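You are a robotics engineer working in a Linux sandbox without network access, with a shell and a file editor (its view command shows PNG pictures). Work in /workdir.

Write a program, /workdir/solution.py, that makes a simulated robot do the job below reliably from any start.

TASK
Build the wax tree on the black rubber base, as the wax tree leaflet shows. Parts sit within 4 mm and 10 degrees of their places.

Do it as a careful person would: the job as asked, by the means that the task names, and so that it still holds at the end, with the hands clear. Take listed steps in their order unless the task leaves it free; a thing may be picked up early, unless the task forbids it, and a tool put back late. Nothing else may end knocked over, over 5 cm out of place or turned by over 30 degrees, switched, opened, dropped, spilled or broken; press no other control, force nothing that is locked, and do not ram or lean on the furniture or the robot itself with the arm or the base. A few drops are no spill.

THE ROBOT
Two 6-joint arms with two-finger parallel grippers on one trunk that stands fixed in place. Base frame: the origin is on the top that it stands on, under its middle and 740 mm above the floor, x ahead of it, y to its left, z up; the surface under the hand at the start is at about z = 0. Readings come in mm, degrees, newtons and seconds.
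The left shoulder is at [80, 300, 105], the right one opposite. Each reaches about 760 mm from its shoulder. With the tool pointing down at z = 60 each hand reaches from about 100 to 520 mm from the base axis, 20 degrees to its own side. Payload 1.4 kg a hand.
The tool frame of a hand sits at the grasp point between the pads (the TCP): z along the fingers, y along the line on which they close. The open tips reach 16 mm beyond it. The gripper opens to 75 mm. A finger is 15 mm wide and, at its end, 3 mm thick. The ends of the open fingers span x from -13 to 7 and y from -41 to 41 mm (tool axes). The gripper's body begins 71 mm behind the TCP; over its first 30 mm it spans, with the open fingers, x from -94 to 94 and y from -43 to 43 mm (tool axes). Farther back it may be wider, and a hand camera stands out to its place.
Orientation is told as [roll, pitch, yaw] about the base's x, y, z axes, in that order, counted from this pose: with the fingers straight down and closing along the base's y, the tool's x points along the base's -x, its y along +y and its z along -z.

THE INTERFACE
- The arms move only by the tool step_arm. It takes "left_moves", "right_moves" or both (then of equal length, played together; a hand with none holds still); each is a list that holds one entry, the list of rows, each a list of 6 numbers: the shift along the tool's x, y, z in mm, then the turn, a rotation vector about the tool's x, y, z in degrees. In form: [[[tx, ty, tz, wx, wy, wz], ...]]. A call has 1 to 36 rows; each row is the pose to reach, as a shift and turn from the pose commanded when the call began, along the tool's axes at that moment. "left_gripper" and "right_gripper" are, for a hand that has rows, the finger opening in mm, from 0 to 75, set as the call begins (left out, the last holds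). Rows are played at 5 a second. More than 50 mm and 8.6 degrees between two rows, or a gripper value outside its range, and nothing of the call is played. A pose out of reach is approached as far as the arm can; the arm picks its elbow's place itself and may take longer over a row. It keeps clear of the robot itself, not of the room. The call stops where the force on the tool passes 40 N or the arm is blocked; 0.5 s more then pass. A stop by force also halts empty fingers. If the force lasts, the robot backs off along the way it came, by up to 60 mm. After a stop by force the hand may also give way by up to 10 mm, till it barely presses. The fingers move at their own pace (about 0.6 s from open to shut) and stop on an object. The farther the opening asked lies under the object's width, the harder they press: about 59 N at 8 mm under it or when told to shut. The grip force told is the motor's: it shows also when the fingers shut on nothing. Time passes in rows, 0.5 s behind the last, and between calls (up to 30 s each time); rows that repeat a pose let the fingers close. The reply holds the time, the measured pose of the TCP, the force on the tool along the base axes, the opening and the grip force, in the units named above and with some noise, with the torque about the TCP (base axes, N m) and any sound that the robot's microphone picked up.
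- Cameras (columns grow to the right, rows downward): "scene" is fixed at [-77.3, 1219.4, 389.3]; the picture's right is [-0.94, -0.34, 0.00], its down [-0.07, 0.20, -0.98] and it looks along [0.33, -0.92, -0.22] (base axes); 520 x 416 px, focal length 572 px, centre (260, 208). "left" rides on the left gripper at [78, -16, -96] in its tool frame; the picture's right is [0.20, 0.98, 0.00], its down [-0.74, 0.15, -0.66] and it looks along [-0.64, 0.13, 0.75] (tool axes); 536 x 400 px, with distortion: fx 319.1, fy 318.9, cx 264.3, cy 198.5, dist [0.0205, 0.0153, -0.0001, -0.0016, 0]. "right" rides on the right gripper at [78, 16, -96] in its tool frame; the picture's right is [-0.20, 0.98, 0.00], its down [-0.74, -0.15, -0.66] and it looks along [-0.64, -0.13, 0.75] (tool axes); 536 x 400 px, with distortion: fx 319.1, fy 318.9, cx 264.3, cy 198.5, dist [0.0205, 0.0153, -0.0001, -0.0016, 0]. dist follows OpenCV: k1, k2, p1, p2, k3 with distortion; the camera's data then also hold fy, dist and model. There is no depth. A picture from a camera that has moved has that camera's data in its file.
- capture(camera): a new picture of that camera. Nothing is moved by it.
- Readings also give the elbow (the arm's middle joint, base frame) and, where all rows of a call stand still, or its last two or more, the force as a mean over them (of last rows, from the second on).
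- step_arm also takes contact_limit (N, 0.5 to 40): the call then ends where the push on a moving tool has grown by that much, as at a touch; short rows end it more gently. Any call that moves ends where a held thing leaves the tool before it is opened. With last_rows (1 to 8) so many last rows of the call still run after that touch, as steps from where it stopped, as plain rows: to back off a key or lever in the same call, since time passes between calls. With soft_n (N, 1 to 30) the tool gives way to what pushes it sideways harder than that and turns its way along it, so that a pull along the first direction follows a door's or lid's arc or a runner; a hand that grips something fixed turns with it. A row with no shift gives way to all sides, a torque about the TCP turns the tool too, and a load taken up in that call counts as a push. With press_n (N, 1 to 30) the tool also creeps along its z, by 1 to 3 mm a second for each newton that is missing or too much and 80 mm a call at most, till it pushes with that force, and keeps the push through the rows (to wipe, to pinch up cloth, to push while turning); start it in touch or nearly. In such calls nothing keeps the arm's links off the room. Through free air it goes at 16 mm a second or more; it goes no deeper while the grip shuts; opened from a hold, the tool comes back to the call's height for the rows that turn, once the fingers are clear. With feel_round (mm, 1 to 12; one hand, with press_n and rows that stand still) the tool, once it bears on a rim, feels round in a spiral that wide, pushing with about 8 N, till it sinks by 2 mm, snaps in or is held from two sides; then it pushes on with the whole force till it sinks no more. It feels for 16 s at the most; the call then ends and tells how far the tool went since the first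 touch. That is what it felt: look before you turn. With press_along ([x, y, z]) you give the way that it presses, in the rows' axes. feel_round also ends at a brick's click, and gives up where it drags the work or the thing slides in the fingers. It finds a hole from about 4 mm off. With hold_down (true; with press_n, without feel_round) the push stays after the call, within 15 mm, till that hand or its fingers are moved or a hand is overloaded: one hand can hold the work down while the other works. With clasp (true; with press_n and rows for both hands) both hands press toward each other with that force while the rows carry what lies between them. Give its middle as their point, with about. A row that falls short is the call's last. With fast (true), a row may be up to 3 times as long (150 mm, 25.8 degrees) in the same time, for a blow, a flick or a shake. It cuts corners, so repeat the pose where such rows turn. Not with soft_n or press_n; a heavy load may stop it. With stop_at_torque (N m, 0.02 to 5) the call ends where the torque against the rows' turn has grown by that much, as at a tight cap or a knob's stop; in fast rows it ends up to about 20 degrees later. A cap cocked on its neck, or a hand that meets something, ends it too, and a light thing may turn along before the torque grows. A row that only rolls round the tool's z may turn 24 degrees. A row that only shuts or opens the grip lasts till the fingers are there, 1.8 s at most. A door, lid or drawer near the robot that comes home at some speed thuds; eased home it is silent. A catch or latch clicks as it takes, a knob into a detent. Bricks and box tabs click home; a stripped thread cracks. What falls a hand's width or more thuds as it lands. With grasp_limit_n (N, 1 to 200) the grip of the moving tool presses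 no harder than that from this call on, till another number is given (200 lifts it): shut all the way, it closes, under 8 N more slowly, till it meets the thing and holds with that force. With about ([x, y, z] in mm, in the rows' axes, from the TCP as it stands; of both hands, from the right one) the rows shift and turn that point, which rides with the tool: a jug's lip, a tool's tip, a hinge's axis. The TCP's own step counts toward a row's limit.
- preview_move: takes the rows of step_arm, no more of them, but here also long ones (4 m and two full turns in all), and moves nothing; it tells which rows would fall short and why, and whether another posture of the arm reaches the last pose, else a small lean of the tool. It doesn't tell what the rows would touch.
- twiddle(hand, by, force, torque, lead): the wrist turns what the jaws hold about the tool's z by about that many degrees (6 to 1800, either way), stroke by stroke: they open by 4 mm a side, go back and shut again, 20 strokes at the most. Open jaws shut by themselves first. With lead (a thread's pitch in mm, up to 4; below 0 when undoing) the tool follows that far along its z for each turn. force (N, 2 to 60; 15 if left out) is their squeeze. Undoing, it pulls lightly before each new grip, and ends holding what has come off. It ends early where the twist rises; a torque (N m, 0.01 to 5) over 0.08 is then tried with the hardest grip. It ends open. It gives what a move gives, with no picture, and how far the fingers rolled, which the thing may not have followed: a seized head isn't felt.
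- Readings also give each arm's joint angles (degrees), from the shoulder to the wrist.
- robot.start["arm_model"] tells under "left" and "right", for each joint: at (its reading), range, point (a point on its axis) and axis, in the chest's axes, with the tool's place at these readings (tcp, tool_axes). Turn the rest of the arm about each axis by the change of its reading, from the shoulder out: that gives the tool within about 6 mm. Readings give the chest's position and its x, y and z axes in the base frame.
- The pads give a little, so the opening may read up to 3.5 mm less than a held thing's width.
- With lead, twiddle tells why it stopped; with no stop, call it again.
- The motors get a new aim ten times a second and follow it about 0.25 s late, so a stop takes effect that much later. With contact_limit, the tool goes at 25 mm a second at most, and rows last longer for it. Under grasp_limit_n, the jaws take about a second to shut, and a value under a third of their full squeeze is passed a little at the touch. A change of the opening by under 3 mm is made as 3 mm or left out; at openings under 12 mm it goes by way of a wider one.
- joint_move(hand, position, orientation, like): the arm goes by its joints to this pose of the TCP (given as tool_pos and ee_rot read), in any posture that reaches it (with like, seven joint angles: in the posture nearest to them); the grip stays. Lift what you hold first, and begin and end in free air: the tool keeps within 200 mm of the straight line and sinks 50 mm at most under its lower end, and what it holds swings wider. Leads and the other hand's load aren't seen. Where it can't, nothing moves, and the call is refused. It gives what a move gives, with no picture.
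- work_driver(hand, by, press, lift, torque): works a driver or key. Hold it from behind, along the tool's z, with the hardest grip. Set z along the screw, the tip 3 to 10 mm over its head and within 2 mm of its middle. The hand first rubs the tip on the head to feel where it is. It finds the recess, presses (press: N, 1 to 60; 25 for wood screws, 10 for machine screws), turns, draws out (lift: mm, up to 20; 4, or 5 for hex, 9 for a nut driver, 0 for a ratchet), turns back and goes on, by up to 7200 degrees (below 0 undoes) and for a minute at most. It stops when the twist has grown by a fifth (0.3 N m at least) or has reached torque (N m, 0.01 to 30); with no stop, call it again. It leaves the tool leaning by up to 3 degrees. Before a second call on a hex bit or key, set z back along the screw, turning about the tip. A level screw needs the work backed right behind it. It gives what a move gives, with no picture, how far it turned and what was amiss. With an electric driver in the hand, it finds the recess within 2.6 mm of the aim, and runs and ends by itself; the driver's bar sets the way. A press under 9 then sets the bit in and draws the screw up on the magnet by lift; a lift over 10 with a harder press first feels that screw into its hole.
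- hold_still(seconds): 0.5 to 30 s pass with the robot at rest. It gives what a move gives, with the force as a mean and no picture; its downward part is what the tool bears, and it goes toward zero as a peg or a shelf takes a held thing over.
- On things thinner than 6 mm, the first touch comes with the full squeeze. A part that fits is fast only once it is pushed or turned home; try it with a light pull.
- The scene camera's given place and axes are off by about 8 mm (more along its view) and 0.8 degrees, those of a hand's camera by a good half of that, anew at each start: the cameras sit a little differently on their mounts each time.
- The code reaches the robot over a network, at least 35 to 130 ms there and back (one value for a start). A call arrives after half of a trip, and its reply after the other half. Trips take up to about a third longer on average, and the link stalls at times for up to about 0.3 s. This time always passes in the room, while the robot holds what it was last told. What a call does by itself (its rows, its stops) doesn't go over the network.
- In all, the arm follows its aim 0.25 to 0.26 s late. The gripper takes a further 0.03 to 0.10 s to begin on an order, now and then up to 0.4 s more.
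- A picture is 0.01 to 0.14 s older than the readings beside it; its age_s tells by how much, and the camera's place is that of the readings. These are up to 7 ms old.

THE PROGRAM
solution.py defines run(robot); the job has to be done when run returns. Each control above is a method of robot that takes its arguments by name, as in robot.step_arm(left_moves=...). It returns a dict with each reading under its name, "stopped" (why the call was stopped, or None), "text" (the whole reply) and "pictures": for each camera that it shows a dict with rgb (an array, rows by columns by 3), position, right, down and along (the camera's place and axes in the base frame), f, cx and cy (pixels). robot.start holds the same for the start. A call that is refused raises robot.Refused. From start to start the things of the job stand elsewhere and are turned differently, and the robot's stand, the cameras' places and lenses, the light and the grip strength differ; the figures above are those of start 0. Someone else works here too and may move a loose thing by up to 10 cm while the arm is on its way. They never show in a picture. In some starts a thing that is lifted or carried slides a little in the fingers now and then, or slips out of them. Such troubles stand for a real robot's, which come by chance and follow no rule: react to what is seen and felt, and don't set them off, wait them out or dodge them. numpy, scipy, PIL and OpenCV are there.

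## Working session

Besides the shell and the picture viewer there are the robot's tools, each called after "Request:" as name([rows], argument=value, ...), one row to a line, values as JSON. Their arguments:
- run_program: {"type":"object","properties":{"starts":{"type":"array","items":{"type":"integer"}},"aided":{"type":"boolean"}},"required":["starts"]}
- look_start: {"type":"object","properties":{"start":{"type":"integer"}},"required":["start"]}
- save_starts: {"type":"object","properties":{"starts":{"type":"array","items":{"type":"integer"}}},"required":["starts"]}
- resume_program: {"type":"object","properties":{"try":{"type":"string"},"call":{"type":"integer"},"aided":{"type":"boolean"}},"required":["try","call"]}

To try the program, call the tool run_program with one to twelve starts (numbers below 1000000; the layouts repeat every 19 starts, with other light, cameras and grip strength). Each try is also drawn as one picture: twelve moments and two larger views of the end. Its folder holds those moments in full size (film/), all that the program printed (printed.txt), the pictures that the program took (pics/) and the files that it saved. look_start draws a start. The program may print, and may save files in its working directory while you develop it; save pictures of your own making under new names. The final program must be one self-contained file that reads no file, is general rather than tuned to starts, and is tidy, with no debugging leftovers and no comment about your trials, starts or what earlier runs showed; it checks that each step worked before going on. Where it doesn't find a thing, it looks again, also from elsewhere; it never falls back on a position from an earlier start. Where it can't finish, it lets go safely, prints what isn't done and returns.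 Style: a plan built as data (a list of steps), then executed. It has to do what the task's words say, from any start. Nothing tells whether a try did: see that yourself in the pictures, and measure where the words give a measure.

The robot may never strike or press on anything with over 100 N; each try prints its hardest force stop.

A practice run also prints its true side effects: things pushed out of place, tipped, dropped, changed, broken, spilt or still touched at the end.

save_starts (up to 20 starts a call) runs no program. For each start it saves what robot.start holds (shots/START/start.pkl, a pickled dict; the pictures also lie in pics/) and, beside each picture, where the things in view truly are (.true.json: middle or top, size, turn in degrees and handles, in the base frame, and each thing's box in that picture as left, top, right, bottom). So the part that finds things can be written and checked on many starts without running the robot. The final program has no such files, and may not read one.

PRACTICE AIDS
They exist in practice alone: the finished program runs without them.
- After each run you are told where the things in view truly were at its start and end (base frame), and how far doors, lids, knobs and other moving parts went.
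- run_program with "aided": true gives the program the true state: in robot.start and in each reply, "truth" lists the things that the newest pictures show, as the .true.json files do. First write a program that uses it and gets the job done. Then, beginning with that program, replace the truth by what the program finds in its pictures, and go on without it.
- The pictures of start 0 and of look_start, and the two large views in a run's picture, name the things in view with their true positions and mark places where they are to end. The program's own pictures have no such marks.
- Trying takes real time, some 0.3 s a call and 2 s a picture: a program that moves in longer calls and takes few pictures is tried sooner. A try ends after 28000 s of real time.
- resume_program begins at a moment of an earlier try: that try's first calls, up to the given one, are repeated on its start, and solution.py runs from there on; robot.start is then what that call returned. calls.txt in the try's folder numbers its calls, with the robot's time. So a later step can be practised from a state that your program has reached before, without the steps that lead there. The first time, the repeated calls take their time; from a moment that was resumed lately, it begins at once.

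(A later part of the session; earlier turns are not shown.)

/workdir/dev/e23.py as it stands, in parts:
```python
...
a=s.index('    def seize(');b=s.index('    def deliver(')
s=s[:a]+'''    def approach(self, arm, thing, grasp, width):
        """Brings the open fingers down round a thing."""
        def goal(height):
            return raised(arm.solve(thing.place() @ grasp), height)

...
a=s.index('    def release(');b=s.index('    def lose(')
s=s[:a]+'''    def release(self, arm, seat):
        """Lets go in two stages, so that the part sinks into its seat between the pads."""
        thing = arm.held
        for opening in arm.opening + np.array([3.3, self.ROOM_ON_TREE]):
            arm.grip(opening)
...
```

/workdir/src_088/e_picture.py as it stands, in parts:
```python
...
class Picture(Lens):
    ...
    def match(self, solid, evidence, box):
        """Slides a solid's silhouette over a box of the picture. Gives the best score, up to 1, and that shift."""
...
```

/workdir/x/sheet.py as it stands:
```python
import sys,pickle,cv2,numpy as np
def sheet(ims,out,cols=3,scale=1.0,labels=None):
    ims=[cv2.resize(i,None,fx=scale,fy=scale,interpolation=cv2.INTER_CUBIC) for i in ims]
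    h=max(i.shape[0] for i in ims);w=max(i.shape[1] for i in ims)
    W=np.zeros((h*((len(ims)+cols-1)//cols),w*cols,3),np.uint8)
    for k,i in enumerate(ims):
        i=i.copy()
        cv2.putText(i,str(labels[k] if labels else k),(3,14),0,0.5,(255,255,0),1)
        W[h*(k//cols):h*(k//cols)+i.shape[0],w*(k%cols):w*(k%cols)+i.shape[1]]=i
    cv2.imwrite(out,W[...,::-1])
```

Request:
run_program(starts=[186,194,195,196,197,198,199,200,201,202,203,204])

```text
start 186: the program ran to its end; ended at 1132 s after 1030 calls; force stops 0; side effects: none; picture: runs/088_start186/film.png
truly, at the start (base frame, mm): rubber sprue base middle [361.0, -64.0, 13.0], turned 62.0 degrees; wax sprue button middle [180.0, -46.0, 21.0], turned -107.0 degrees; wax ring pattern middle [185.0, -277.0, 24.0], turned -79.0 degrees; wax ring pattern middle [230.0, -269.0, 24.0], turned -79.0 degrees; wax ring pattern middle [276.0, -260.0, 24.0], turned -79.0 degrees; wax ring pattern middle [321.0, -252.0, 24.0], turned -79.0 degrees; wax ring pattern middle [366.0, -243.0, 24.0], turned -79.0 degrees; wax runner wheel middle [362.0, 285.0, 29.0], turned -110.0 degrees; wax crescent pattern middle [176.0, -228.0, 20.0], turned -79.0 degrees; wax crescent pattern middle [221.0, -219.0, 20.0], turned -79.0 degrees; wax crescent pattern middle [266.0, -211.0, 20.0], turned -79.0 degrees; wax crescent pattern middle [312.0, -203.0, 20.0], turned -79.0 degrees; wax crescent pattern middle [357.0, -194.0, 20.0], turned -79.0 degrees; wax runner wheel middle [521.0, 291.0, 29.0], turned -105.0 degrees; wax drop pattern middle [176.0, 68.0, 24.0], turned -86.0 degrees; wax drop pattern middle [222.0, 70.0, 24.0], turned -86.0 degrees
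truly, at the end (base frame, mm): rubber sprue base middle [361.0, -64.0, 13.0], turned 62.0 degrees; wax sprue button middle [361.0, -64.0, 28.0], turned 173.0 degrees; wax runner wheel middle [358.0, -65.0, 158.0], turned -61.0 degrees; wax ring pattern middle [390.0, -71.0, 60.0], turned 77.0 degrees; wax ring pattern middle [333.0, -78.0, 60.0], turned 117.0 degrees; wax ring pattern middle [366.0, -95.0, 60.0], turned 11.0 degrees; wax runner wheel middle [362.0, -62.0, 66.0], turned 153.0 degrees; wax crescent pattern middle [332.0, -76.0, 102.0], turned -65.0 degrees; wax crescent pattern middle [338.0, -42.0, 102.0], turned -134.0 degrees; wax crescent pattern middle [375.0, -37.0, 102.0], turned 153.0 degrees; wax crescent pattern middle [391.0, -70.0, 102.0], turned -100.0 degrees; wax crescent pattern middle [364.0, -95.0, 102.0], turned -170.0 degrees; wax runner wheel middle [358.0, -62.0, 112.0], turned -136.0 degrees; wax drop pattern middle [391.0, -68.0, 151.0], turned -99.0 degrees; wax drop pattern middle [338.0, -43.0, 151.0], turned -132.0 degrees; wax drop pattern middle [332.0, -80.0, 151.0], turned -62.0 degrees
The wax tree stands as the leaflet shows it.

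start 194: the program ran to its end; ended at 1220 s after 937 calls; force stops 0; side effects: none; picture: runs/088_start194/film.png
truly, at the start (base frame, mm): rubber sprue base middle [373.0, 230.0, 13.0], turned 76.0 degrees; wax sprue button middle [322.0, 585.0, 21.0], turned 32.0 degrees; wax runner wheel middle [32.0, 469.0, 29.0], turned -107.0 degrees; wax ring pattern middle [247.0, 29.0, 24.0], turned -82.0 degrees; wax ring pattern middle [293.0, 35.0, 24.0], turned -82.0 degrees; wax ring pattern middle [339.0, 42.0, 24.0], turned -82.0 degrees; wax ring pattern middle [384.0, 48.0, 24.0], turned -82.0 degrees; wax ring pattern middle [430.0, 54.0, 24.0], turned -82.0 degrees; wax runner wheel middle [312.0, 513.0, 29.0], turned -99.0 degrees; wax crescent pattern middle [241.0, 79.0, 20.0], turned -82.0 degrees; wax crescent pattern middle [286.0, 85.0, 20.0], turned -82.0 degrees; wax crescent pattern middle [332.0, 91.0, 20.0], turned -82.0 degrees; wax crescent pattern middle [377.0, 97.0, 20.0], turned -82.0 degrees; wax crescent pattern middle [423.0, 104.0, 20.0], turned -82.0 degrees; wax runner wheel middle [449.0, 561.0, 29.0], turned 12.0 degrees; wax drop pattern middle [210.0, 395.0, 24.0], turned -100.0 degrees
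truly, at the end (base frame, mm): wax crescent pattern middle [398.0, 213.0, 102.0], turned 55.0 degrees; wax crescent pattern middle [397.0, 250.0, 102.0], turned -54.0 degrees; wax runner wheel middle [372.0, 228.0, 158.0], turned -18.0 degrees; wax drop pattern middle [363.0, 260.0, 151.0], turned 18.0 degrees; wax drop pattern middle [363.0, 201.0, 151.0], turned 161.0 degrees; wax drop pattern middle [397.0, 249.0, 151.0], turned 125.0 degrees; wax drop pattern middle [398.0, 213.0, 151.0], turned 56.0 degrees; wax star pattern middle [373.0, 231.0, 199.0], turned 164.0 degrees; copper hook middle [238.0, -330.0, 38.0], turned -90.0 degrees; copper hook middle [238.0, -390.0, 38.0], turned -90.0 degrees; sprue block middle [225.0, 270.0, 9.0], turned -90.0 degrees; hook block middle [225.0, -360.0, 10.0], turned -90.0 degrees; narrow pattern board middle [256.0, 388.0, 7.0], turned -100.0 degrees; plating rack frame middle [390.0, -360.0, 108.0], turned -90.0 degrees; pronged bar middle [350.0, -186.0, 9.0], turned 0.0 degrees; pronged bar middle [350.0, -130.0, 9.0], turned 0.0 degrees
The wax tree stands as the leaflet shows it.

start 195: the program ran to its end; ended at 1063 s after 920 calls; force stops 0; side effects: none; picture: runs/088_start195/film.png
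truly, at the start (base frame, mm): rubber sprue base middle [339.0, -26.0, 13.0], turned 97.0 degrees; wax sprue button middle [128.0, -169.0, 21.0], turned 70.0 degrees; wax runner wheel middle [152.0, 191.0, 29.0], turned 18.0 degrees; wax ring pattern middle [257.0, -242.0, 24.0], turned -90.0 degrees; wax ring pattern middle [303.0, -242.0, 24.0], turned -90.0 degrees; wax ring pattern middle [349.0, -242.0, 24.0], turned -90.0 degrees; wax ring pattern middle [395.0, -242.0, 24.0], turned -90.0 degrees; wax ring pattern middle [441.0, -243.0, 24.0], turned -90.0 degrees; wax runner wheel middle [285.0, 278.0, 29.0], turned -67.0 degrees; wax crescent pattern middle [350.0, -192.0, 20.0], turned -90.0 degrees; wax crescent pattern middle [396.0, -192.0, 20.0], turned -90.0 degrees; wax crescent pattern middle [442.0, -193.0, 20.0], turned -90.0 degrees; wax runner wheel middle [489.0, 296.0, 29.0], turned -104.0 degrees; wax drop pattern middle [433.0, 128.0, 24.0], turned -89.0 degrees; wax star pattern middle [308.0, -312.0, 24.0], turned 64.0 degrees; pronged bar middle [350.0, -374.0, 9.0], turned 0.0 degrees
truly, at the end (base frame, mm): rubber sprue base middle [339.0, -26.0, 13.0], turned 97.0 degrees; wax runner wheel middle [337.0, -28.0, 158.0], turned -38.0 degrees; wax runner wheel middle [337.0, -28.0, 66.0], turned -39.0 degrees; wax crescent pattern middle [340.0, 5.0, 102.0], turned 178.0 degrees; wax crescent pattern middle [369.0, -18.0, 102.0], turned -74.0 degrees; wax crescent pattern middle [318.0, -49.0, 102.0], turned 139.0 degrees; wax crescent pattern middle [356.0, -51.0, 102.0], turned -147.0 degrees; wax crescent pattern middle [310.0, -14.0, 102.0], turned -107.0 degrees; wax runner wheel middle [339.0, -23.0, 112.0], turned 176.0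 degrees; wax drop pattern middle [355.0, -53.0, 151.0], turned -142.0 degrees; wax drop pattern middle [369.0, -17.0, 151.0], turned -74.0 degrees; wax drop pattern middle [318.0, -51.0, 151.0], turned -41.0 degrees; wax drop pattern middle [310.0, -17.0, 151.0], turned -110.0 degrees; wax drop pattern middle [339.0, 5.0, 151.0], turned -2.0 degrees; wax star pattern middle [339.0, -26.0, 199.0], turned 35.0 degrees; pronged bar middle [350.0, -374.0, 9.0], turned 0.0 degrees
The wax tree stands as the leaflet shows it.

start 196: the program ran to its end; ended at 1289 s after 1003 calls; force stops 0; side effects: none; picture: runs/088_start196/film.png
truly, at the start (base frame, mm): rubber sprue base middle [356.0, 237.0, 13.0], turned -124.0 degrees; wax sprue button middle [228.0, 587.0, 21.0], turned -30.0 degrees; wax runner wheel middle [128.0, 481.0, 29.0], turned 130.0 degrees; wax ring pattern middle [216.0, 37.0, 24.0], turned -80.0 degrees; wax ring pattern middle [261.0, 45.0, 24.0], turned -80.0 degrees; wax ring pattern middle [306.0, 53.0, 24.0], turned -80.0 degrees; wax ring pattern middle [352.0, 61.0, 24.0], turned -80.0 degrees; wax runner wheel middle [345.0, 567.0, 29.0], turned -156.0 degrees; wax crescent pattern middle [162.0, 79.0, 20.0], turned -80.0 degrees; wax crescent pattern middle [207.0, 87.0, 20.0], turned -80.0 degrees; wax crescent pattern middle [253.0, 94.0, 20.0], turned -80.0 degrees; wax crescent pattern middle [298.0, 102.0, 20.0], turned -80.0 degrees; wax crescent pattern middle [343.0, 110.0, 20.0], turned -80.0 degrees; wax runner wheel middle [476.0, 535.0, 29.0], turned -129.0 degrees; wax drop pattern middle [227.0, 383.0, 24.0], turned -93.0 degrees; wax drop pattern middle [273.0, 380.0, 24.0], turned -93.0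 degrees
truly, at the end (base frame, mm): rubber sprue base middle [356.0, 237.0, 13.0], turned -124.0 degrees; wax runner wheel middle [358.0, 235.0, 66.0], turned 59.0 degrees; wax ring pattern middle [379.0, 259.0, 60.0], turned -51.0 degrees; wax ring pattern middle [381.0, 219.0, 60.0], turned 63.0 degrees; wax ring pattern middle [350.0, 208.0, 60.0], turned -9.0 degrees; wax ring pattern middle [343.0, 264.0, 60.0], turned 27.0 degrees; wax ring pattern middle [324.0, 232.0, 60.0], turned -89.0 degrees; wax runner wheel middle [358.0, 239.0, 112.0], turned 132.0 degrees; wax crescent pattern middle [343.0, 265.0, 102.0], turned 25.0 degrees; wax crescent pattern middle [349.0, 206.0, 102.0], turned -11.0 degrees; wax crescent pattern middle [382.0, 221.0, 102.0], turned 59.0 degrees; wax crescent pattern middle [379.0, 258.0, 102.0], turned -49.0 degrees; wax crescent pattern middle [324.0, 234.0, 102.0], turned -83.0 degrees; wax runner wheel middle [355.0, 239.0, 158.0], turned -157.0 degrees; wax drop pattern middle [326.0, 233.0, 151.0], turned 93.0 degrees; wax drop pattern middle [382.0, 222.0, 151.0], turned -121.0 degrees
The wax tree stands as the leaflet shows it.

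start 197: the program ran to its end; ended at 1112 s after 947 calls; force stops 0; side effects: none; picture: runs/088_start197/film.png
truly, at the start (base frame, mm): rubber sprue base middle [290.0, 70.0, 13.0], turned -90.0 degrees; wax ring pattern middle [200.0, -142.0, 24.0], turned -72.0 degrees; wax ring pattern middle [244.0, -128.0, 24.0], turned -72.0 degrees; wax ring pattern middle [288.0, -114.0, 24.0], turned -72.0 degrees; wax ring pattern middle [331.0, -101.0, 24.0], turned -72.0 degrees; wax ring pattern middle [375.0, -87.0, 24.0], turned -72.0 degrees; wax runner wheel middle [400.0, 88.0, 29.0], turned -83.0 degrees; wax crescent pattern middle [185.0, -94.0, 20.0], turned -72.0 degrees; wax crescent pattern middle [229.0, -81.0, 20.0], turned -72.0 degrees; wax crescent pattern middle [273.0, -67.0, 20.0], turned -72.0 degrees; wax crescent pattern middle [316.0, -53.0, 20.0], turned -72.0 degrees; wax crescent pattern middle [360.0, -39.0, 20.0], turned -72.0 degrees; wax runner wheel middle [476.0, 370.0, 29.0], turned -112.0 degrees; wax drop pattern middle [262.0, 222.0, 24.0], turned -100.0 degrees; wax drop pattern middle [307.0, 214.0, 24.0], turned -100.0 degrees; wax drop pattern middle [353.0, 207.0, 24.0], turned -100.0 degrees
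truly, at the end (base frame, mm): rubber sprue base middle [290.0, 70.0, 13.0], turned -90.0 degrees; wax runner wheel middle [293.0, 71.0, 66.0], turned 102.0 degrees; wax ring pattern middle [261.0, 83.0, 60.0], turned -114.0 degrees; wax runner wheel middle [290.0, 73.0, 158.0], turned 174.0 degrees; wax drop pattern middle [305.0, 43.0, 151.0], turned -150.0 degrees; wax drop pattern middle [320.0, 77.0, 151.0], turned -79.0 degrees; wax star pattern middle [290.0, 70.0, 199.0], turned -43.0 degrees; pronged bar middle [300.0, -330.0, 9.0], turned 0.0 degrees; pronged bar middle [300.0, -274.0, 9.0], turned 0.0 degrees; pronged bar middle [300.0, -386.0, 9.0], turned 0.0 degrees; narrow pattern board middle [308.0, 214.0, 7.0], turned -100.0 degrees; wide pattern board middle [281.0, -91.0, 7.0], turned -72.0 degrees; sprue block middle [175.0, 70.0, 9.0], turned -90.0 degrees; plating rack frame middle [340.0, -560.0, 108.0], turned -90.0 degrees; wax tree leaflet middle [555.0, 42.0, 133.0], turned -89.0 degrees
The wax tree stands as the leaflet shows it.

start 198: the program ran to its end; ended at 1372 s after 1060 calls; force stops 0; side effects: none; picture: runs/088_start198/film.png
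truly, at the start (base frame, mm): rubber sprue base middle [377.0, 256.0, 13.0], turned 135.0 degrees; wax sprue button middle [214.0, 349.0, 21.0], turned -143.0 degrees; wax runner wheel middle [358.0, 563.0, 29.0], turned -80.0 degrees; wax ring pattern middle [130.0, 64.0, 24.0], turned -101.0 degrees; wax ring pattern middle [175.0, 56.0, 24.0], turned -101.0 degrees; wax ring pattern middle [220.0, 48.0, 24.0], turned -101.0 degrees; wax ring pattern middle [265.0, 39.0, 24.0], turned -101.0 degrees; wax ring pattern middle [311.0, 31.0, 24.0], turned -101.0 degrees; wax runner wheel middle [140.0, 556.0, 29.0], turned -177.0 degrees; wax crescent pattern middle [184.0, 105.0, 20.0], turned -101.0 degrees; wax crescent pattern middle [229.0, 97.0, 20.0], turned -101.0 degrees; wax crescent pattern middle [275.0, 88.0, 20.0], turned -101.0 degrees; wax crescent pattern middle [320.0, 80.0, 20.0], turned -101.0 degrees; wax runner wheel middle [497.0, 541.0, 29.0], turned -14.0 degrees; wax drop pattern middle [352.0, 416.0, 24.0], turned -89.0 degrees; wax drop pattern middle [398.0, 417.0, 24.0], turned -89.0 degrees
truly, at the end (base frame, mm): rubber sprue base middle [377.0, 256.0, 13.0], turned 135.0 degrees; wax sprue button middle [377.0, 256.0, 28.0], turned 118.0 degrees; wax runner wheel middle [375.0, 258.0, 112.0], turned -158.0 degrees; wax ring pattern middle [346.0, 253.0, 60.0], turned -84.0 degrees; wax ring pattern middle [400.0, 276.0, 60.0], turned -51.0 degrees; wax ring pattern middle [403.0, 240.0, 60.0], turned 62.0 degrees; wax ring pattern middle [369.0, 226.0, 60.0], turned -12.0 degrees; wax ring pattern middle [364.0, 284.0, 60.0], turned 22.0 degrees; wax runner wheel middle [379.0, 254.0, 66.0], turned 59.0 degrees; wax crescent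 pattern middle [365.0, 284.0, 102.0], turned 22.0 degrees; wax crescent pattern middle [400.0, 276.0, 102.0], turned -50.0 degrees; wax crescent pattern middle [403.0, 239.0, 102.0], turned 57.0 degrees; wax crescent pattern middle [345.0, 254.0, 102.0], turned -85.0 degrees; wax crescent pattern middle [369.0, 226.0, 102.0], turned -15.0 degrees; wax runner wheel middle [374.0, 256.0, 158.0], turned -87.0 degrees; wax drop pattern middle [345.0, 254.0, 151.0], turned 91.0 degrees
Trying again: stopped in row 7 (left hand): the held thing left the tool; the commanded pose is now the measured one.
The wax tree stands as the leaflet shows it.

start 199: the program ran to its end; ended at 1334 s after 1031 calls; force stops 0; side effects: none; picture: runs/088_start199/film.png
truly, at the start (base frame, mm): rubber sprue base middle [349.0, 256.0, 13.0], turned 74.0 degrees; wax sprue button middle [271.0, 239.0, 9.0], turned -104.0 degrees; wax runner wheel middle [137.0, 475.0, 29.0], turned 146.0 degrees; wax ring pattern middle [271.0, 60.0, 24.0], turned -90.0 degrees; wax ring pattern middle [317.0, 60.0, 24.0], turned -90.0 degrees; wax ring pattern middle [363.0, 61.0, 24.0], turned -90.0 degrees; wax ring pattern middle [409.0, 61.0, 24.0], turned -90.0 degrees; wax ring pattern middle [455.0, 61.0, 24.0], turned -90.0 degrees; wax runner wheel middle [250.0, 499.0, 29.0], turned -46.0 degrees; wax crescent pattern middle [271.0, 110.0, 20.0], turned -90.0 degrees; wax crescent pattern middle [317.0, 110.0, 20.0], turned -90.0 degrees; wax crescent pattern middle [363.0, 111.0, 20.0], turned -90.0 degrees; wax crescent pattern middle [409.0, 111.0, 20.0], turned -90.0 degrees; wax crescent pattern middle [455.0, 111.0, 20.0], turned -90.0 degrees; wax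 runner wheel middle [413.0, 585.0, 29.0], turned 151.0 degrees; wax drop pattern middle [248.0, 388.0, 24.0], turned -83.0 degrees
truly, at the end (base frame, mm): rubber sprue base middle [349.0, 256.0, 13.0], turned 74.0 degrees; wax sprue button middle [349.0, 256.0, 28.0], turned -39.0 degrees; wax runner wheel middle [349.0, 259.0, 112.0], turned 179.0 degrees; wax ring pattern middle [379.0, 266.0, 60.0], turned -73.0 degrees; wax ring pattern middle [349.0, 287.0, 60.0], turned -1.0 degrees; wax ring pattern middle [331.0, 231.0, 60.0], turned -36.0 degrees; wax ring pattern middle [320.0, 266.0, 60.0], turned 76.0 degrees; wax runner wheel middle [346.0, 257.0, 66.0], turned -108.0 degrees; wax crescent pattern middle [378.0, 266.0, 102.0], turned -74.0 degrees; wax crescent pattern middle [349.0, 287.0, 102.0], turned 0.0 degrees; wax crescent pattern middle [319.0, 266.0, 102.0], turned 74.0 degrees; wax crescent pattern middle [330.0, 231.0, 102.0], turned -34.0 degrees; wax runner wheel middle [352.0, 257.0, 158.0], turned 108.0 degrees; wax drop pattern middle [378.0, 266.0, 151.0], turned 109.0 degrees; wax drop pattern middle [350.0, 287.0, 151.0], turned 2.0 degrees; wax drop pattern middle [321.0, 265.0, 151.0], turned -107.0 degrees
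The wax tree stands as the leaflet shows it.

start 200: the program ran to its end; ended at 976 s after 909 calls; force stops 0; side effects: none; picture: runs/088_start200/film.png
truly, at the start (base frame, mm): rubber sprue base middle [424.0, -14.0, 13.0], turned 165.0 degrees; wax sprue button middle [128.0, -64.0, 21.0], turned -172.0 degrees; wax runner wheel middle [215.0, 311.0, 29.0], turned 51.0 degrees; wax ring pattern middle [256.0, -217.0, 24.0], turned -87.0 degrees; wax ring pattern middle [302.0, -215.0, 24.0], turned -87.0 degrees; wax ring pattern middle [348.0, -213.0, 24.0], turned -87.0 degrees; wax ring pattern middle [394.0, -211.0, 24.0], turned -87.0 degrees; wax ring pattern middle [440.0, -208.0, 24.0], turned -87.0 degrees; wax runner wheel middle [176.0, 154.0, 29.0], turned -105.0 degrees; wax crescent pattern middle [254.0, -167.0, 20.0], turned -87.0 degrees; wax crescent pattern middle [300.0, -165.0, 20.0], turned -87.0 degrees; wax crescent pattern middle [346.0, -163.0, 20.0], turned -87.0 degrees; wax crescent pattern middle [391.0, -161.0, 20.0], turned -87.0 degrees; wax crescent pattern middle [437.0, -159.0, 20.0], turned -87.0 degrees; wax runner wheel middle [304.0, 30.0, 29.0], turned 98.0 degrees; wax drop pattern middle [376.0, 167.0, 24.0], turned -100.0 degrees
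truly, at the end (base frame, mm): rubber sprue base middle [424.0, -14.0, 13.0], turned 165.0 degrees; wax runner wheel middle [427.0, -13.0, 158.0], turned 100.0 degrees; wax ring pattern middle [428.0, 17.0, 60.0], turned 172.0 degrees; wax ring pattern middle [439.0, -41.0, 60.0], turned -150.0 degrees; wax runner wheel middle [424.0, -11.0, 112.0], turned 170.0 degrees; wax crescent pattern middle [401.0, -35.0, 102.0], turned 135.0 degrees; wax crescent pattern middle [454.0, -9.0, 102.0], turned -82.0 degrees; wax crescent pattern middle [429.0, 17.0, 102.0], turned 172.0 degrees; wax crescent pattern middle [437.0, -42.0, 102.0], turned -155.0 degrees; wax crescent pattern middle [396.0, 1.0, 102.0], turned -118.0 degrees; wax runner wheel middle [427.0, -13.0, 66.0], turned 101.0 degrees; wax drop pattern middle [454.0, -8.0, 151.0], turned -81.0 degrees; wax drop pattern middle [394.0, -2.0, 151.0], turned -118.0 degrees; wax drop pattern middle [402.0, -36.0, 151.0], turned -45.0 degrees; wax drop pattern middle [428.0, 17.0, 151.0], turned -9.0 degrees; wax star pattern middle [423.0, -14.0, 199.0], turned 32.0 degrees
The wax tree stands as the leaflet shows it.

start 201: the program ran to its end; ended at 1084 s after 998 calls; force stops 0; side effects: none; picture: runs/088_start201/film.png
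truly, at the start (base frame, mm): rubber sprue base middle [334.0, -17.0, 13.0], turned 18.0 degrees; wax sprue button middle [122.0, -23.0, 21.0], turned -92.0 degrees; wax runner wheel middle [100.0, 132.0, 29.0], turned 34.0 degrees; wax ring pattern middle [208.0, -306.0, 24.0], turned -67.0 degrees; wax ring pattern middle [250.0, -288.0, 24.0], turned -67.0 degrees; wax ring pattern middle [293.0, -270.0, 24.0], turned -67.0 degrees; wax ring pattern middle [335.0, -253.0, 24.0], turned -67.0 degrees; wax ring pattern middle [378.0, -235.0, 24.0], turned -67.0 degrees; wax runner wheel middle [281.0, 264.0, 29.0], turned 96.0 degrees; wax crescent pattern middle [316.0, -207.0, 20.0], turned -67.0 degrees; wax runner wheel middle [407.0, 283.0, 29.0], turned 159.0 degrees; wax drop pattern middle [258.0, 100.0, 24.0], turned -90.0 degrees; wax drop pattern middle [350.0, 100.0, 24.0], turned -90.0 degrees; wax drop pattern middle [396.0, 100.0, 24.0], turned -90.0 degrees; wax drop pattern middle [442.0, 100.0, 24.0], turned -90.0 degrees; wax star pattern middle [437.0, -58.0, 24.0], turned -128.0 degrees
truly, at the end (base frame, mm): rubber sprue base middle [334.0, -17.0, 13.0], turned 18.0 degrees; wax runner wheel middle [336.0, -15.0, 158.0], turned 108.0 degrees; wax ring pattern middle [305.0, -6.0, 60.0], turned 71.0 degrees; wax runner wheel middle [336.0, -15.0, 66.0], turned 110.0 degrees; wax crescent pattern middle [352.0, -41.0, 102.0], turned 35.0 degrees; wax crescent pattern middle [363.0, -6.0, 102.0], turned 109.0 degrees; wax crescent pattern middle [304.0, -7.0, 102.0], turned -105.0 degrees; wax runner wheel middle [336.0, -15.0, 112.0], turned 109.0 degrees; wax drop pattern middle [352.0, -41.0, 151.0], turned -141.0 degrees; wax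 drop pattern middle [364.0, -8.0, 151.0], turned -70.0 degrees; wax drop pattern middle [316.0, -41.0, 151.0], turned -37.0 degrees; wax drop pattern middle [304.0, -6.0, 151.0], turned -109.0 degrees; wax drop pattern middle [333.0, 15.0, 151.0], turned 1.0 degrees; wax star pattern middle [334.0, -16.0, 199.0], turned -140.0 degrees; wide pattern board middle [284.0, -247.0, 7.0], turned -67.0 degrees; pronged bar middle [350.0, -374.0, 9.0], turned 0.0 degrees
The wax tree stands as the leaflet shows it.

start 202: the program ran to its end; ended at 1039 s after 926 calls; force stops 0; side effects: none; picture: runs/088_start202/film.png
truly, at the start (base frame, mm): rubber sprue base middle [343.0, -28.0, 13.0], turned -34.0 degrees; wax runner wheel middle [80.0, 148.0, 29.0], turned 94.0 degrees; wax ring pattern middle [215.0, -285.0, 24.0], turned -66.0 degrees; wax ring pattern middle [257.0, -266.0, 24.0], turned -66.0 degrees; wax ring pattern middle [299.0, -247.0, 24.0], turned -66.0 degrees; wax ring pattern middle [341.0, -228.0, 24.0], turned -66.0 degrees; wax ring pattern middle [383.0, -209.0, 24.0], turned -66.0 degrees; wax runner wheel middle [323.0, 281.0, 29.0], turned 12.0 degrees; wax crescent pattern middle [320.0, -182.0, 20.0], turned -66.0 degrees; wax crescent pattern middle [362.0, -163.0, 20.0], turned -66.0 degrees; wax runner wheel middle [580.0, 247.0, 29.0], turned -88.0 degrees; wax drop pattern middle [411.0, 147.0, 24.0], turned -87.0 degrees; wax star pattern middle [209.0, 84.0, 24.0], turned -169.0 degrees; pronged bar middle [350.0, -374.0, 9.0], turned 0.0 degrees; wide pattern board middle [289.0, -224.0, 7.0], turned -66.0 degrees; pronged bar middle [350.0, -430.0, 9.0], turned 0.0 degrees
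truly, at the end (base frame, mm): rubber sprue base middle [343.0, -28.0, 13.0], turned -34.0 degrees; wax runner wheel middle [345.0, -30.0, 112.0], turned 39.0 degrees; wax ring pattern middle [326.0, -54.0, 60.0], turned 145.0 degrees; wax runner wheel middle [340.0, -27.0, 66.0], turned -105.0 degrees; wax crescent pattern middle [313.0, -20.0, 102.0], turned -105.0 degrees; wax crescent pattern middle [341.0, 3.0, 102.0], turned 2.0 degrees; wax crescent pattern middle [372.0, -17.0, 102.0], turned 112.0 degrees; wax crescent pattern middle [325.0, -54.0, 102.0], turned -35.0 degrees; wax crescent pattern middle [362.0, -52.0, 102.0], turned -140.0 degrees; wax runner wheel middle [340.0, -27.0, 158.0], turned -106.0 degrees; wax drop pattern middle [362.0, -52.0, 151.0], turned -141.0 degrees; wax drop pattern middle [372.0, -16.0, 151.0], turned -73.0 degrees; wax drop pattern middle [326.0, -54.0, 151.0], turned -33.0 degrees; wax drop pattern middle [313.0, -19.0, 151.0], turned -106.0 degrees; wax drop pattern middle [343.0, 3.0, 151.0], turned 5.0 degrees; wax star pattern middle [343.0, -28.0, 199.0], turned -140.0 degrees
The wax tree stands as the leaflet shows it.

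start 203: the program ran to its end; ended at 1163 s after 1008 calls; force stops 0; side effects: none; picture: runs/088_start203/film.png
truly, at the start (base frame, mm): rubber sprue base middle [349.0, 88.0, 13.0], turned -100.0 degrees; wax sprue button middle [191.0, -34.0, 21.0], turned -41.0 degrees; wax runner wheel middle [140.0, 201.0, 29.0], turned -47.0 degrees; wax ring pattern middle [136.0, -158.0, 24.0], turned -87.0 degrees; wax ring pattern middle [182.0, -155.0, 24.0], turned -87.0 degrees; wax ring pattern middle [228.0, -153.0, 24.0], turned -87.0 degrees; wax runner wheel middle [232.0, 328.0, 29.0], turned 63.0 degrees; wax crescent pattern middle [133.0, -108.0, 20.0], turned -87.0 degrees; wax crescent pattern middle [179.0, -105.0, 20.0], turned -87.0 degrees; wax crescent pattern middle [225.0, -103.0, 20.0], turned -87.0 degrees; wax crescent pattern middle [271.0, -101.0, 20.0], turned -87.0 degrees; wax crescent pattern middle [317.0, -98.0, 20.0], turned -87.0 degrees; wax runner wheel middle [384.0, 316.0, 29.0], turned 95.0 degrees; wax drop pattern middle [258.0, 197.0, 24.0], turned -87.0 degrees; wax drop pattern middle [304.0, 199.0, 24.0], turned -87.0 degrees; wax drop pattern middle [350.0, 201.0, 24.0], turned -87.0 degrees
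truly, at the end (base frame, mm): rubber sprue base middle [349.0, 88.0, 13.0], turned -100.0 degrees; wax sprue button middle [348.0, 88.0, 28.0], turned 0.0 degrees; wax ring pattern middle [329.0, 114.0, 60.0], turned 44.0 degrees; wax ring pattern middle [319.0, 77.0, 60.0], turned -65.0 degrees; wax runner wheel middle [348.0, 85.0, 66.0], turned 4.0 degrees; wax drop pattern middle [378.0, 81.0, 151.0], turned -107.0 degrees; wax drop pattern middle [351.0, 57.0, 151.0], turned -2.0 degrees; wax star pattern middle [348.0, 89.0, 199.0], turned 146.0 degrees; pronged bar middle [350.0, -330.0, 9.0], turned 0.0 degrees; pronged bar middle [350.0, -274.0, 9.0], turned 0.0 degrees; pronged bar middle [350.0, -386.0, 9.0], turned 0.0 degrees; narrow pattern board middle [352.0, 201.0, 7.0], turned -88.0 degrees; wide pattern board middle [227.0, -128.0, 7.0], turned -87.0 degrees; copper hook middle [238.0, -530.0, 38.0], turned -90.0 degrees; sprue block middle [225.0, 70.0, 9.0], turned -90.0 degrees; hook block middle [225.0, -560.0, 10.0], turned -90.0 degrees
The wax tree stands as the leaflet shows it.

start 204: the program ran to its end; ended at 1080 s after 1035 calls; force stops 0; side effects: none; picture: runs/088_start204/film.png
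truly, at the start (base frame, mm): rubber sprue base middle [392.0, 84.0, 13.0], turned 64.0 degrees; wax sprue button middle [443.0, 400.0, 21.0], turned 79.0 degrees; wax runner wheel middle [219.0, 320.0, 29.0], turned -69.0 degrees; wax ring pattern middle [222.0, -123.0, 24.0], turned -84.0 degrees; wax ring pattern middle [268.0, -118.0, 24.0], turned -84.0 degrees; wax ring pattern middle [314.0, -113.0, 24.0], turned -84.0 degrees; wax ring pattern middle [360.0, -109.0, 24.0], turned -84.0 degrees; wax ring pattern middle [405.0, -104.0, 24.0], turned -84.0 degrees; wax runner wheel middle [345.0, 308.0, 29.0], turned 171.0 degrees; wax crescent pattern middle [217.0, -73.0, 20.0], turned -84.0 degrees; wax crescent pattern middle [263.0, -68.0, 20.0], turned -84.0 degrees; wax crescent pattern middle [309.0, -64.0, 20.0], turned -84.0 degrees; wax crescent pattern middle [354.0, -59.0, 20.0], turned -84.0 degrees; wax crescent pattern middle [400.0, -54.0, 20.0], turned -84.0 degrees; wax runner wheel middle [511.0, 370.0, 29.0], turned 71.0 degrees; wax drop pattern middle [258.0, 200.0, 24.0], turned -90.0 degrees
truly, at the end (base frame, mm): rubber sprue base middle [392.0, 84.0, 13.0], turned 64.0 degrees; wax runner wheel middle [392.0, 87.0, 112.0], turned 171.0 degrees; wax ring pattern middle [370.0, 62.0, 60.0], turned -43.0 degrees; wax ring pattern middle [364.0, 100.0, 60.0], turned -116.0 degrees; wax ring pattern middle [406.0, 57.0, 60.0], turned -151.0 degrees; wax runner wheel middle [394.0, 85.0, 66.0], turned 99.0 degrees; wax crescent pattern middle [369.0, 62.0, 102.0], turned -45.0 degrees; wax crescent pattern middle [397.0, 115.0, 102.0], turned -7.0 degrees; wax crescent pattern middle [363.0, 98.0, 102.0], turned -117.0 degrees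; wax crescent pattern middle [405.0, 57.0, 102.0], turned -152.0 degrees; wax runner wheel middle [393.0, 81.0, 158.0], turned 27.0 degrees; wax drop pattern middle [365.0, 99.0, 151.0], turned -121.0 degrees; wax drop pattern middle [404.0, 55.0, 151.0], turned 26.0 degrees; wax drop pattern middle [423.0, 88.0, 151.0], turned -82.0 degrees; wax drop pattern middle [370.0, 63.0, 151.0], turned -45.0 degrees; wax drop pattern middle [398.0, 114.0, 151.0], turned -10.0 degrees
The wax tree stands as the leaflet shows it.
```

```bash
cd /workdir && cmp solution.py final_candidate_6.py && cmp solution.py runs/088_start204/solution.py && python - <<'E'
import sys,glob,cv2
sys.path.insert(0,'x')
from sheet import sheet
ims=[];lab=[]
for s in [186]+list(range(194,205)):
    fs=sorted(glob.glob(f'runs/088_start{s}/pics/*.png'),key=lambda f:int(f.split('/')[-1].split('_')[0]))[-2:]
    for f in fs: ims.append(cv2.imread(f)[::-1,::-1,::-1].copy());lab.append(f"{s} {f.split('/')[-1][:-4]}")
sheet(ims[:12],'v/a.png',4,0.75,lab[:12]);sheet(ims[12:],'v/b.png',4,0.75,lab[12:])
E
```

```text
(no output)
```

View /workdir/v/a.png

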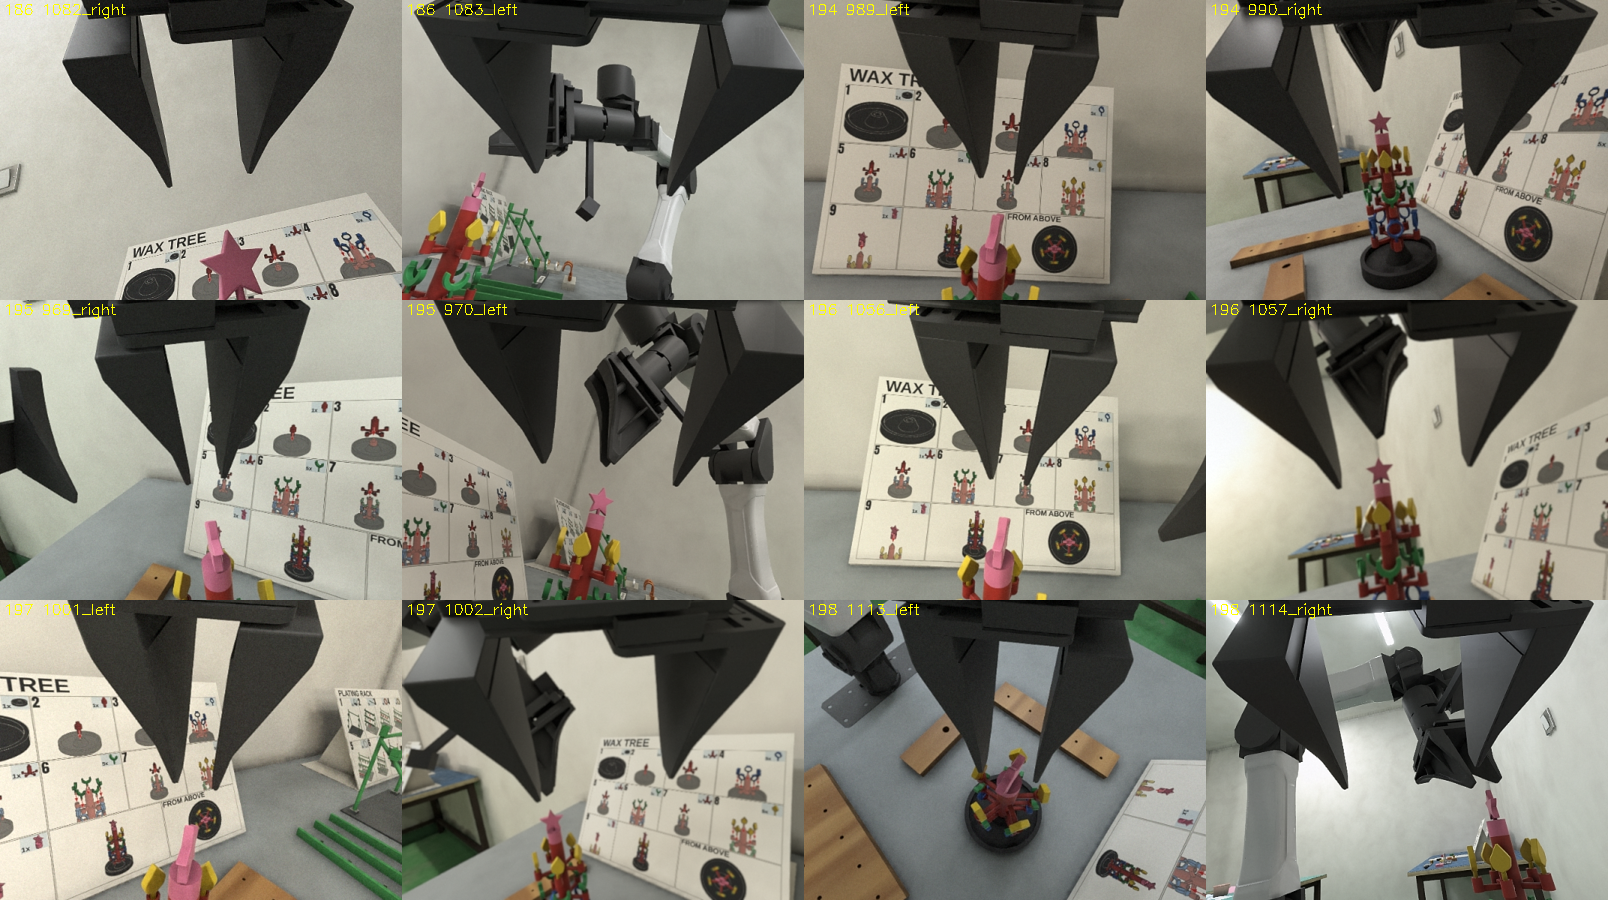

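View /workdir/v/b.png

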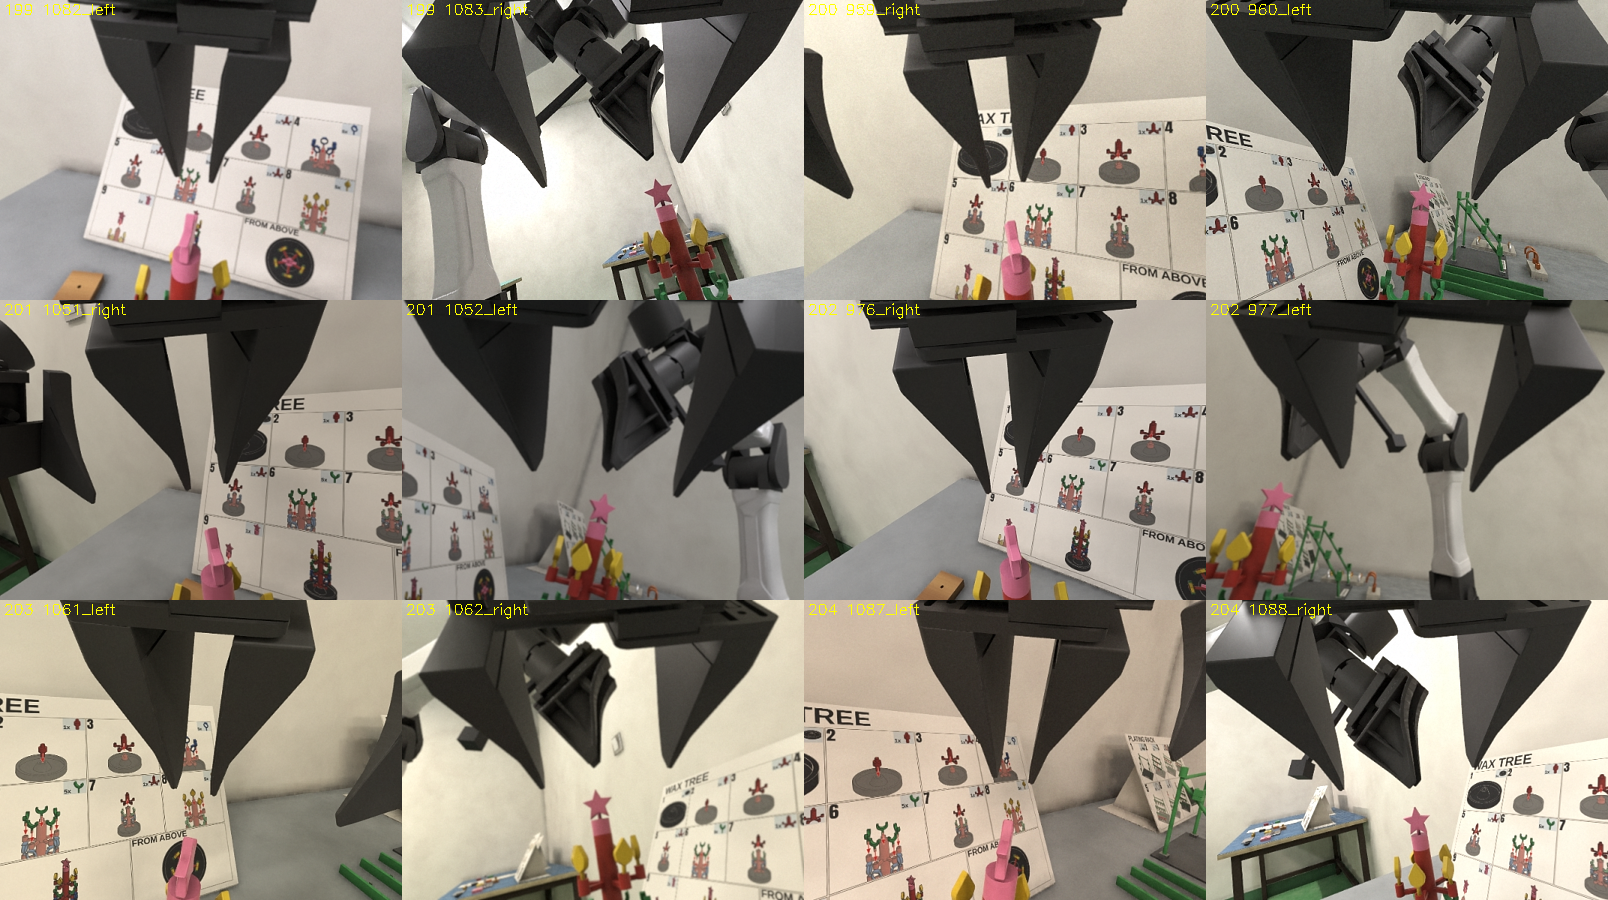

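View /workdir/runs/088_start198/film.png

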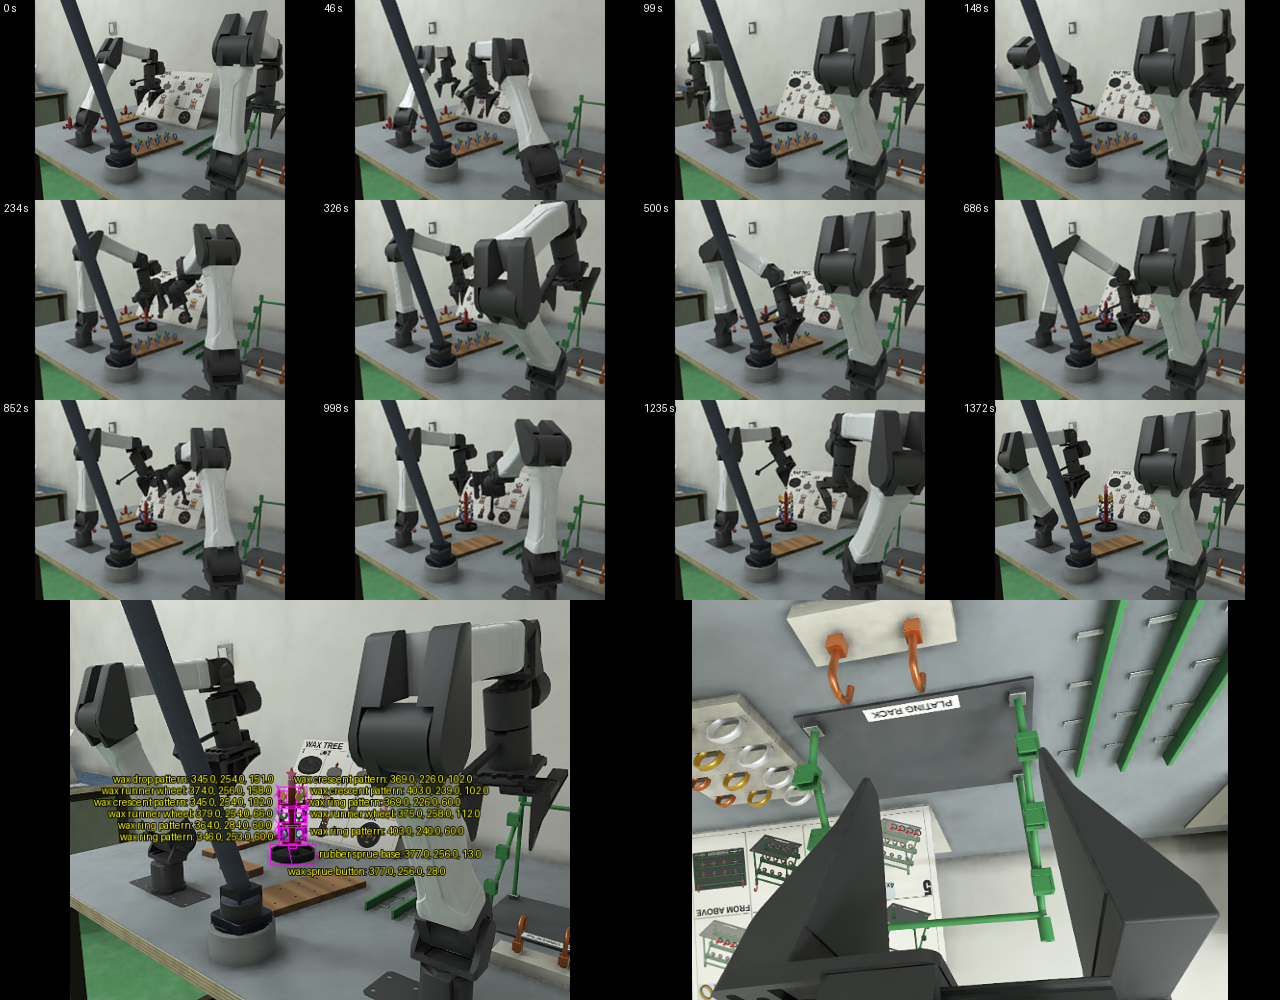

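```bash
cd /workdir && ls runs/088_start198/film | tr '\n' ' '; python - <<'E'
import sys,glob,cv2,re
sys.path.insert(0,'x')
from sheet import sheet
ims=[];lab=[]
for s in [186]+list(range(194,205)):
    fs=sorted(f for f in glob.glob(f'runs/088_start{s}/film/*.png') if re.match(r'\d',f.split('/')[-1]))
    f=(fs or sorted(glob.glob(f'runs/088_start{s}/film/*')))[-1]
    ims.append(cv2.resize(cv2.imread(f)[...,::-1],(536,400)));lab.append(f"{s} {f.split('/')[-1]}")
sheet(ims,'v/a.png',4,0.9,lab)
E
```

```text
00_0s.png 01_46s.png 02_99s.png 03_148s.png 04_234s.png 05_326s.png 06_500s.png 07_686s.png 08_852s.png 09_998s.png 10_1235s.png 11_1372s.png 
```

View /workdir/v/a.png

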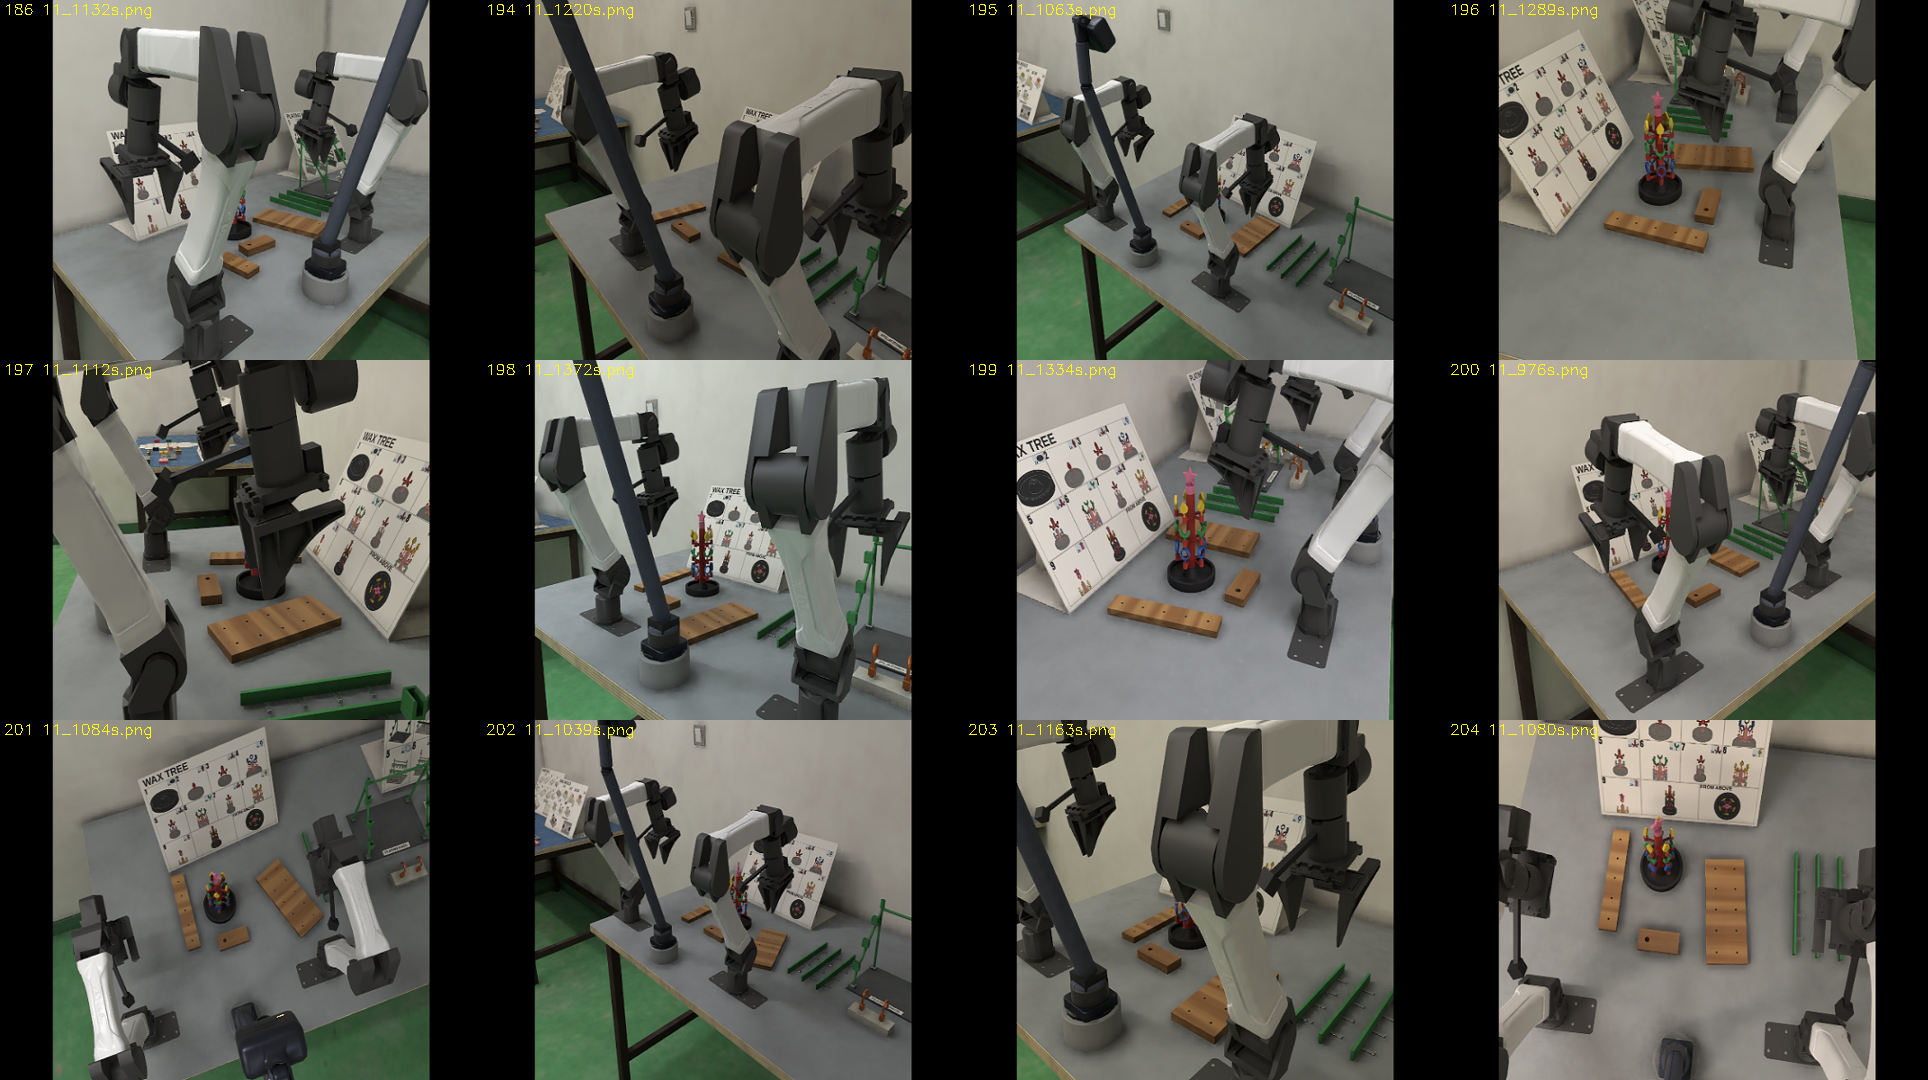

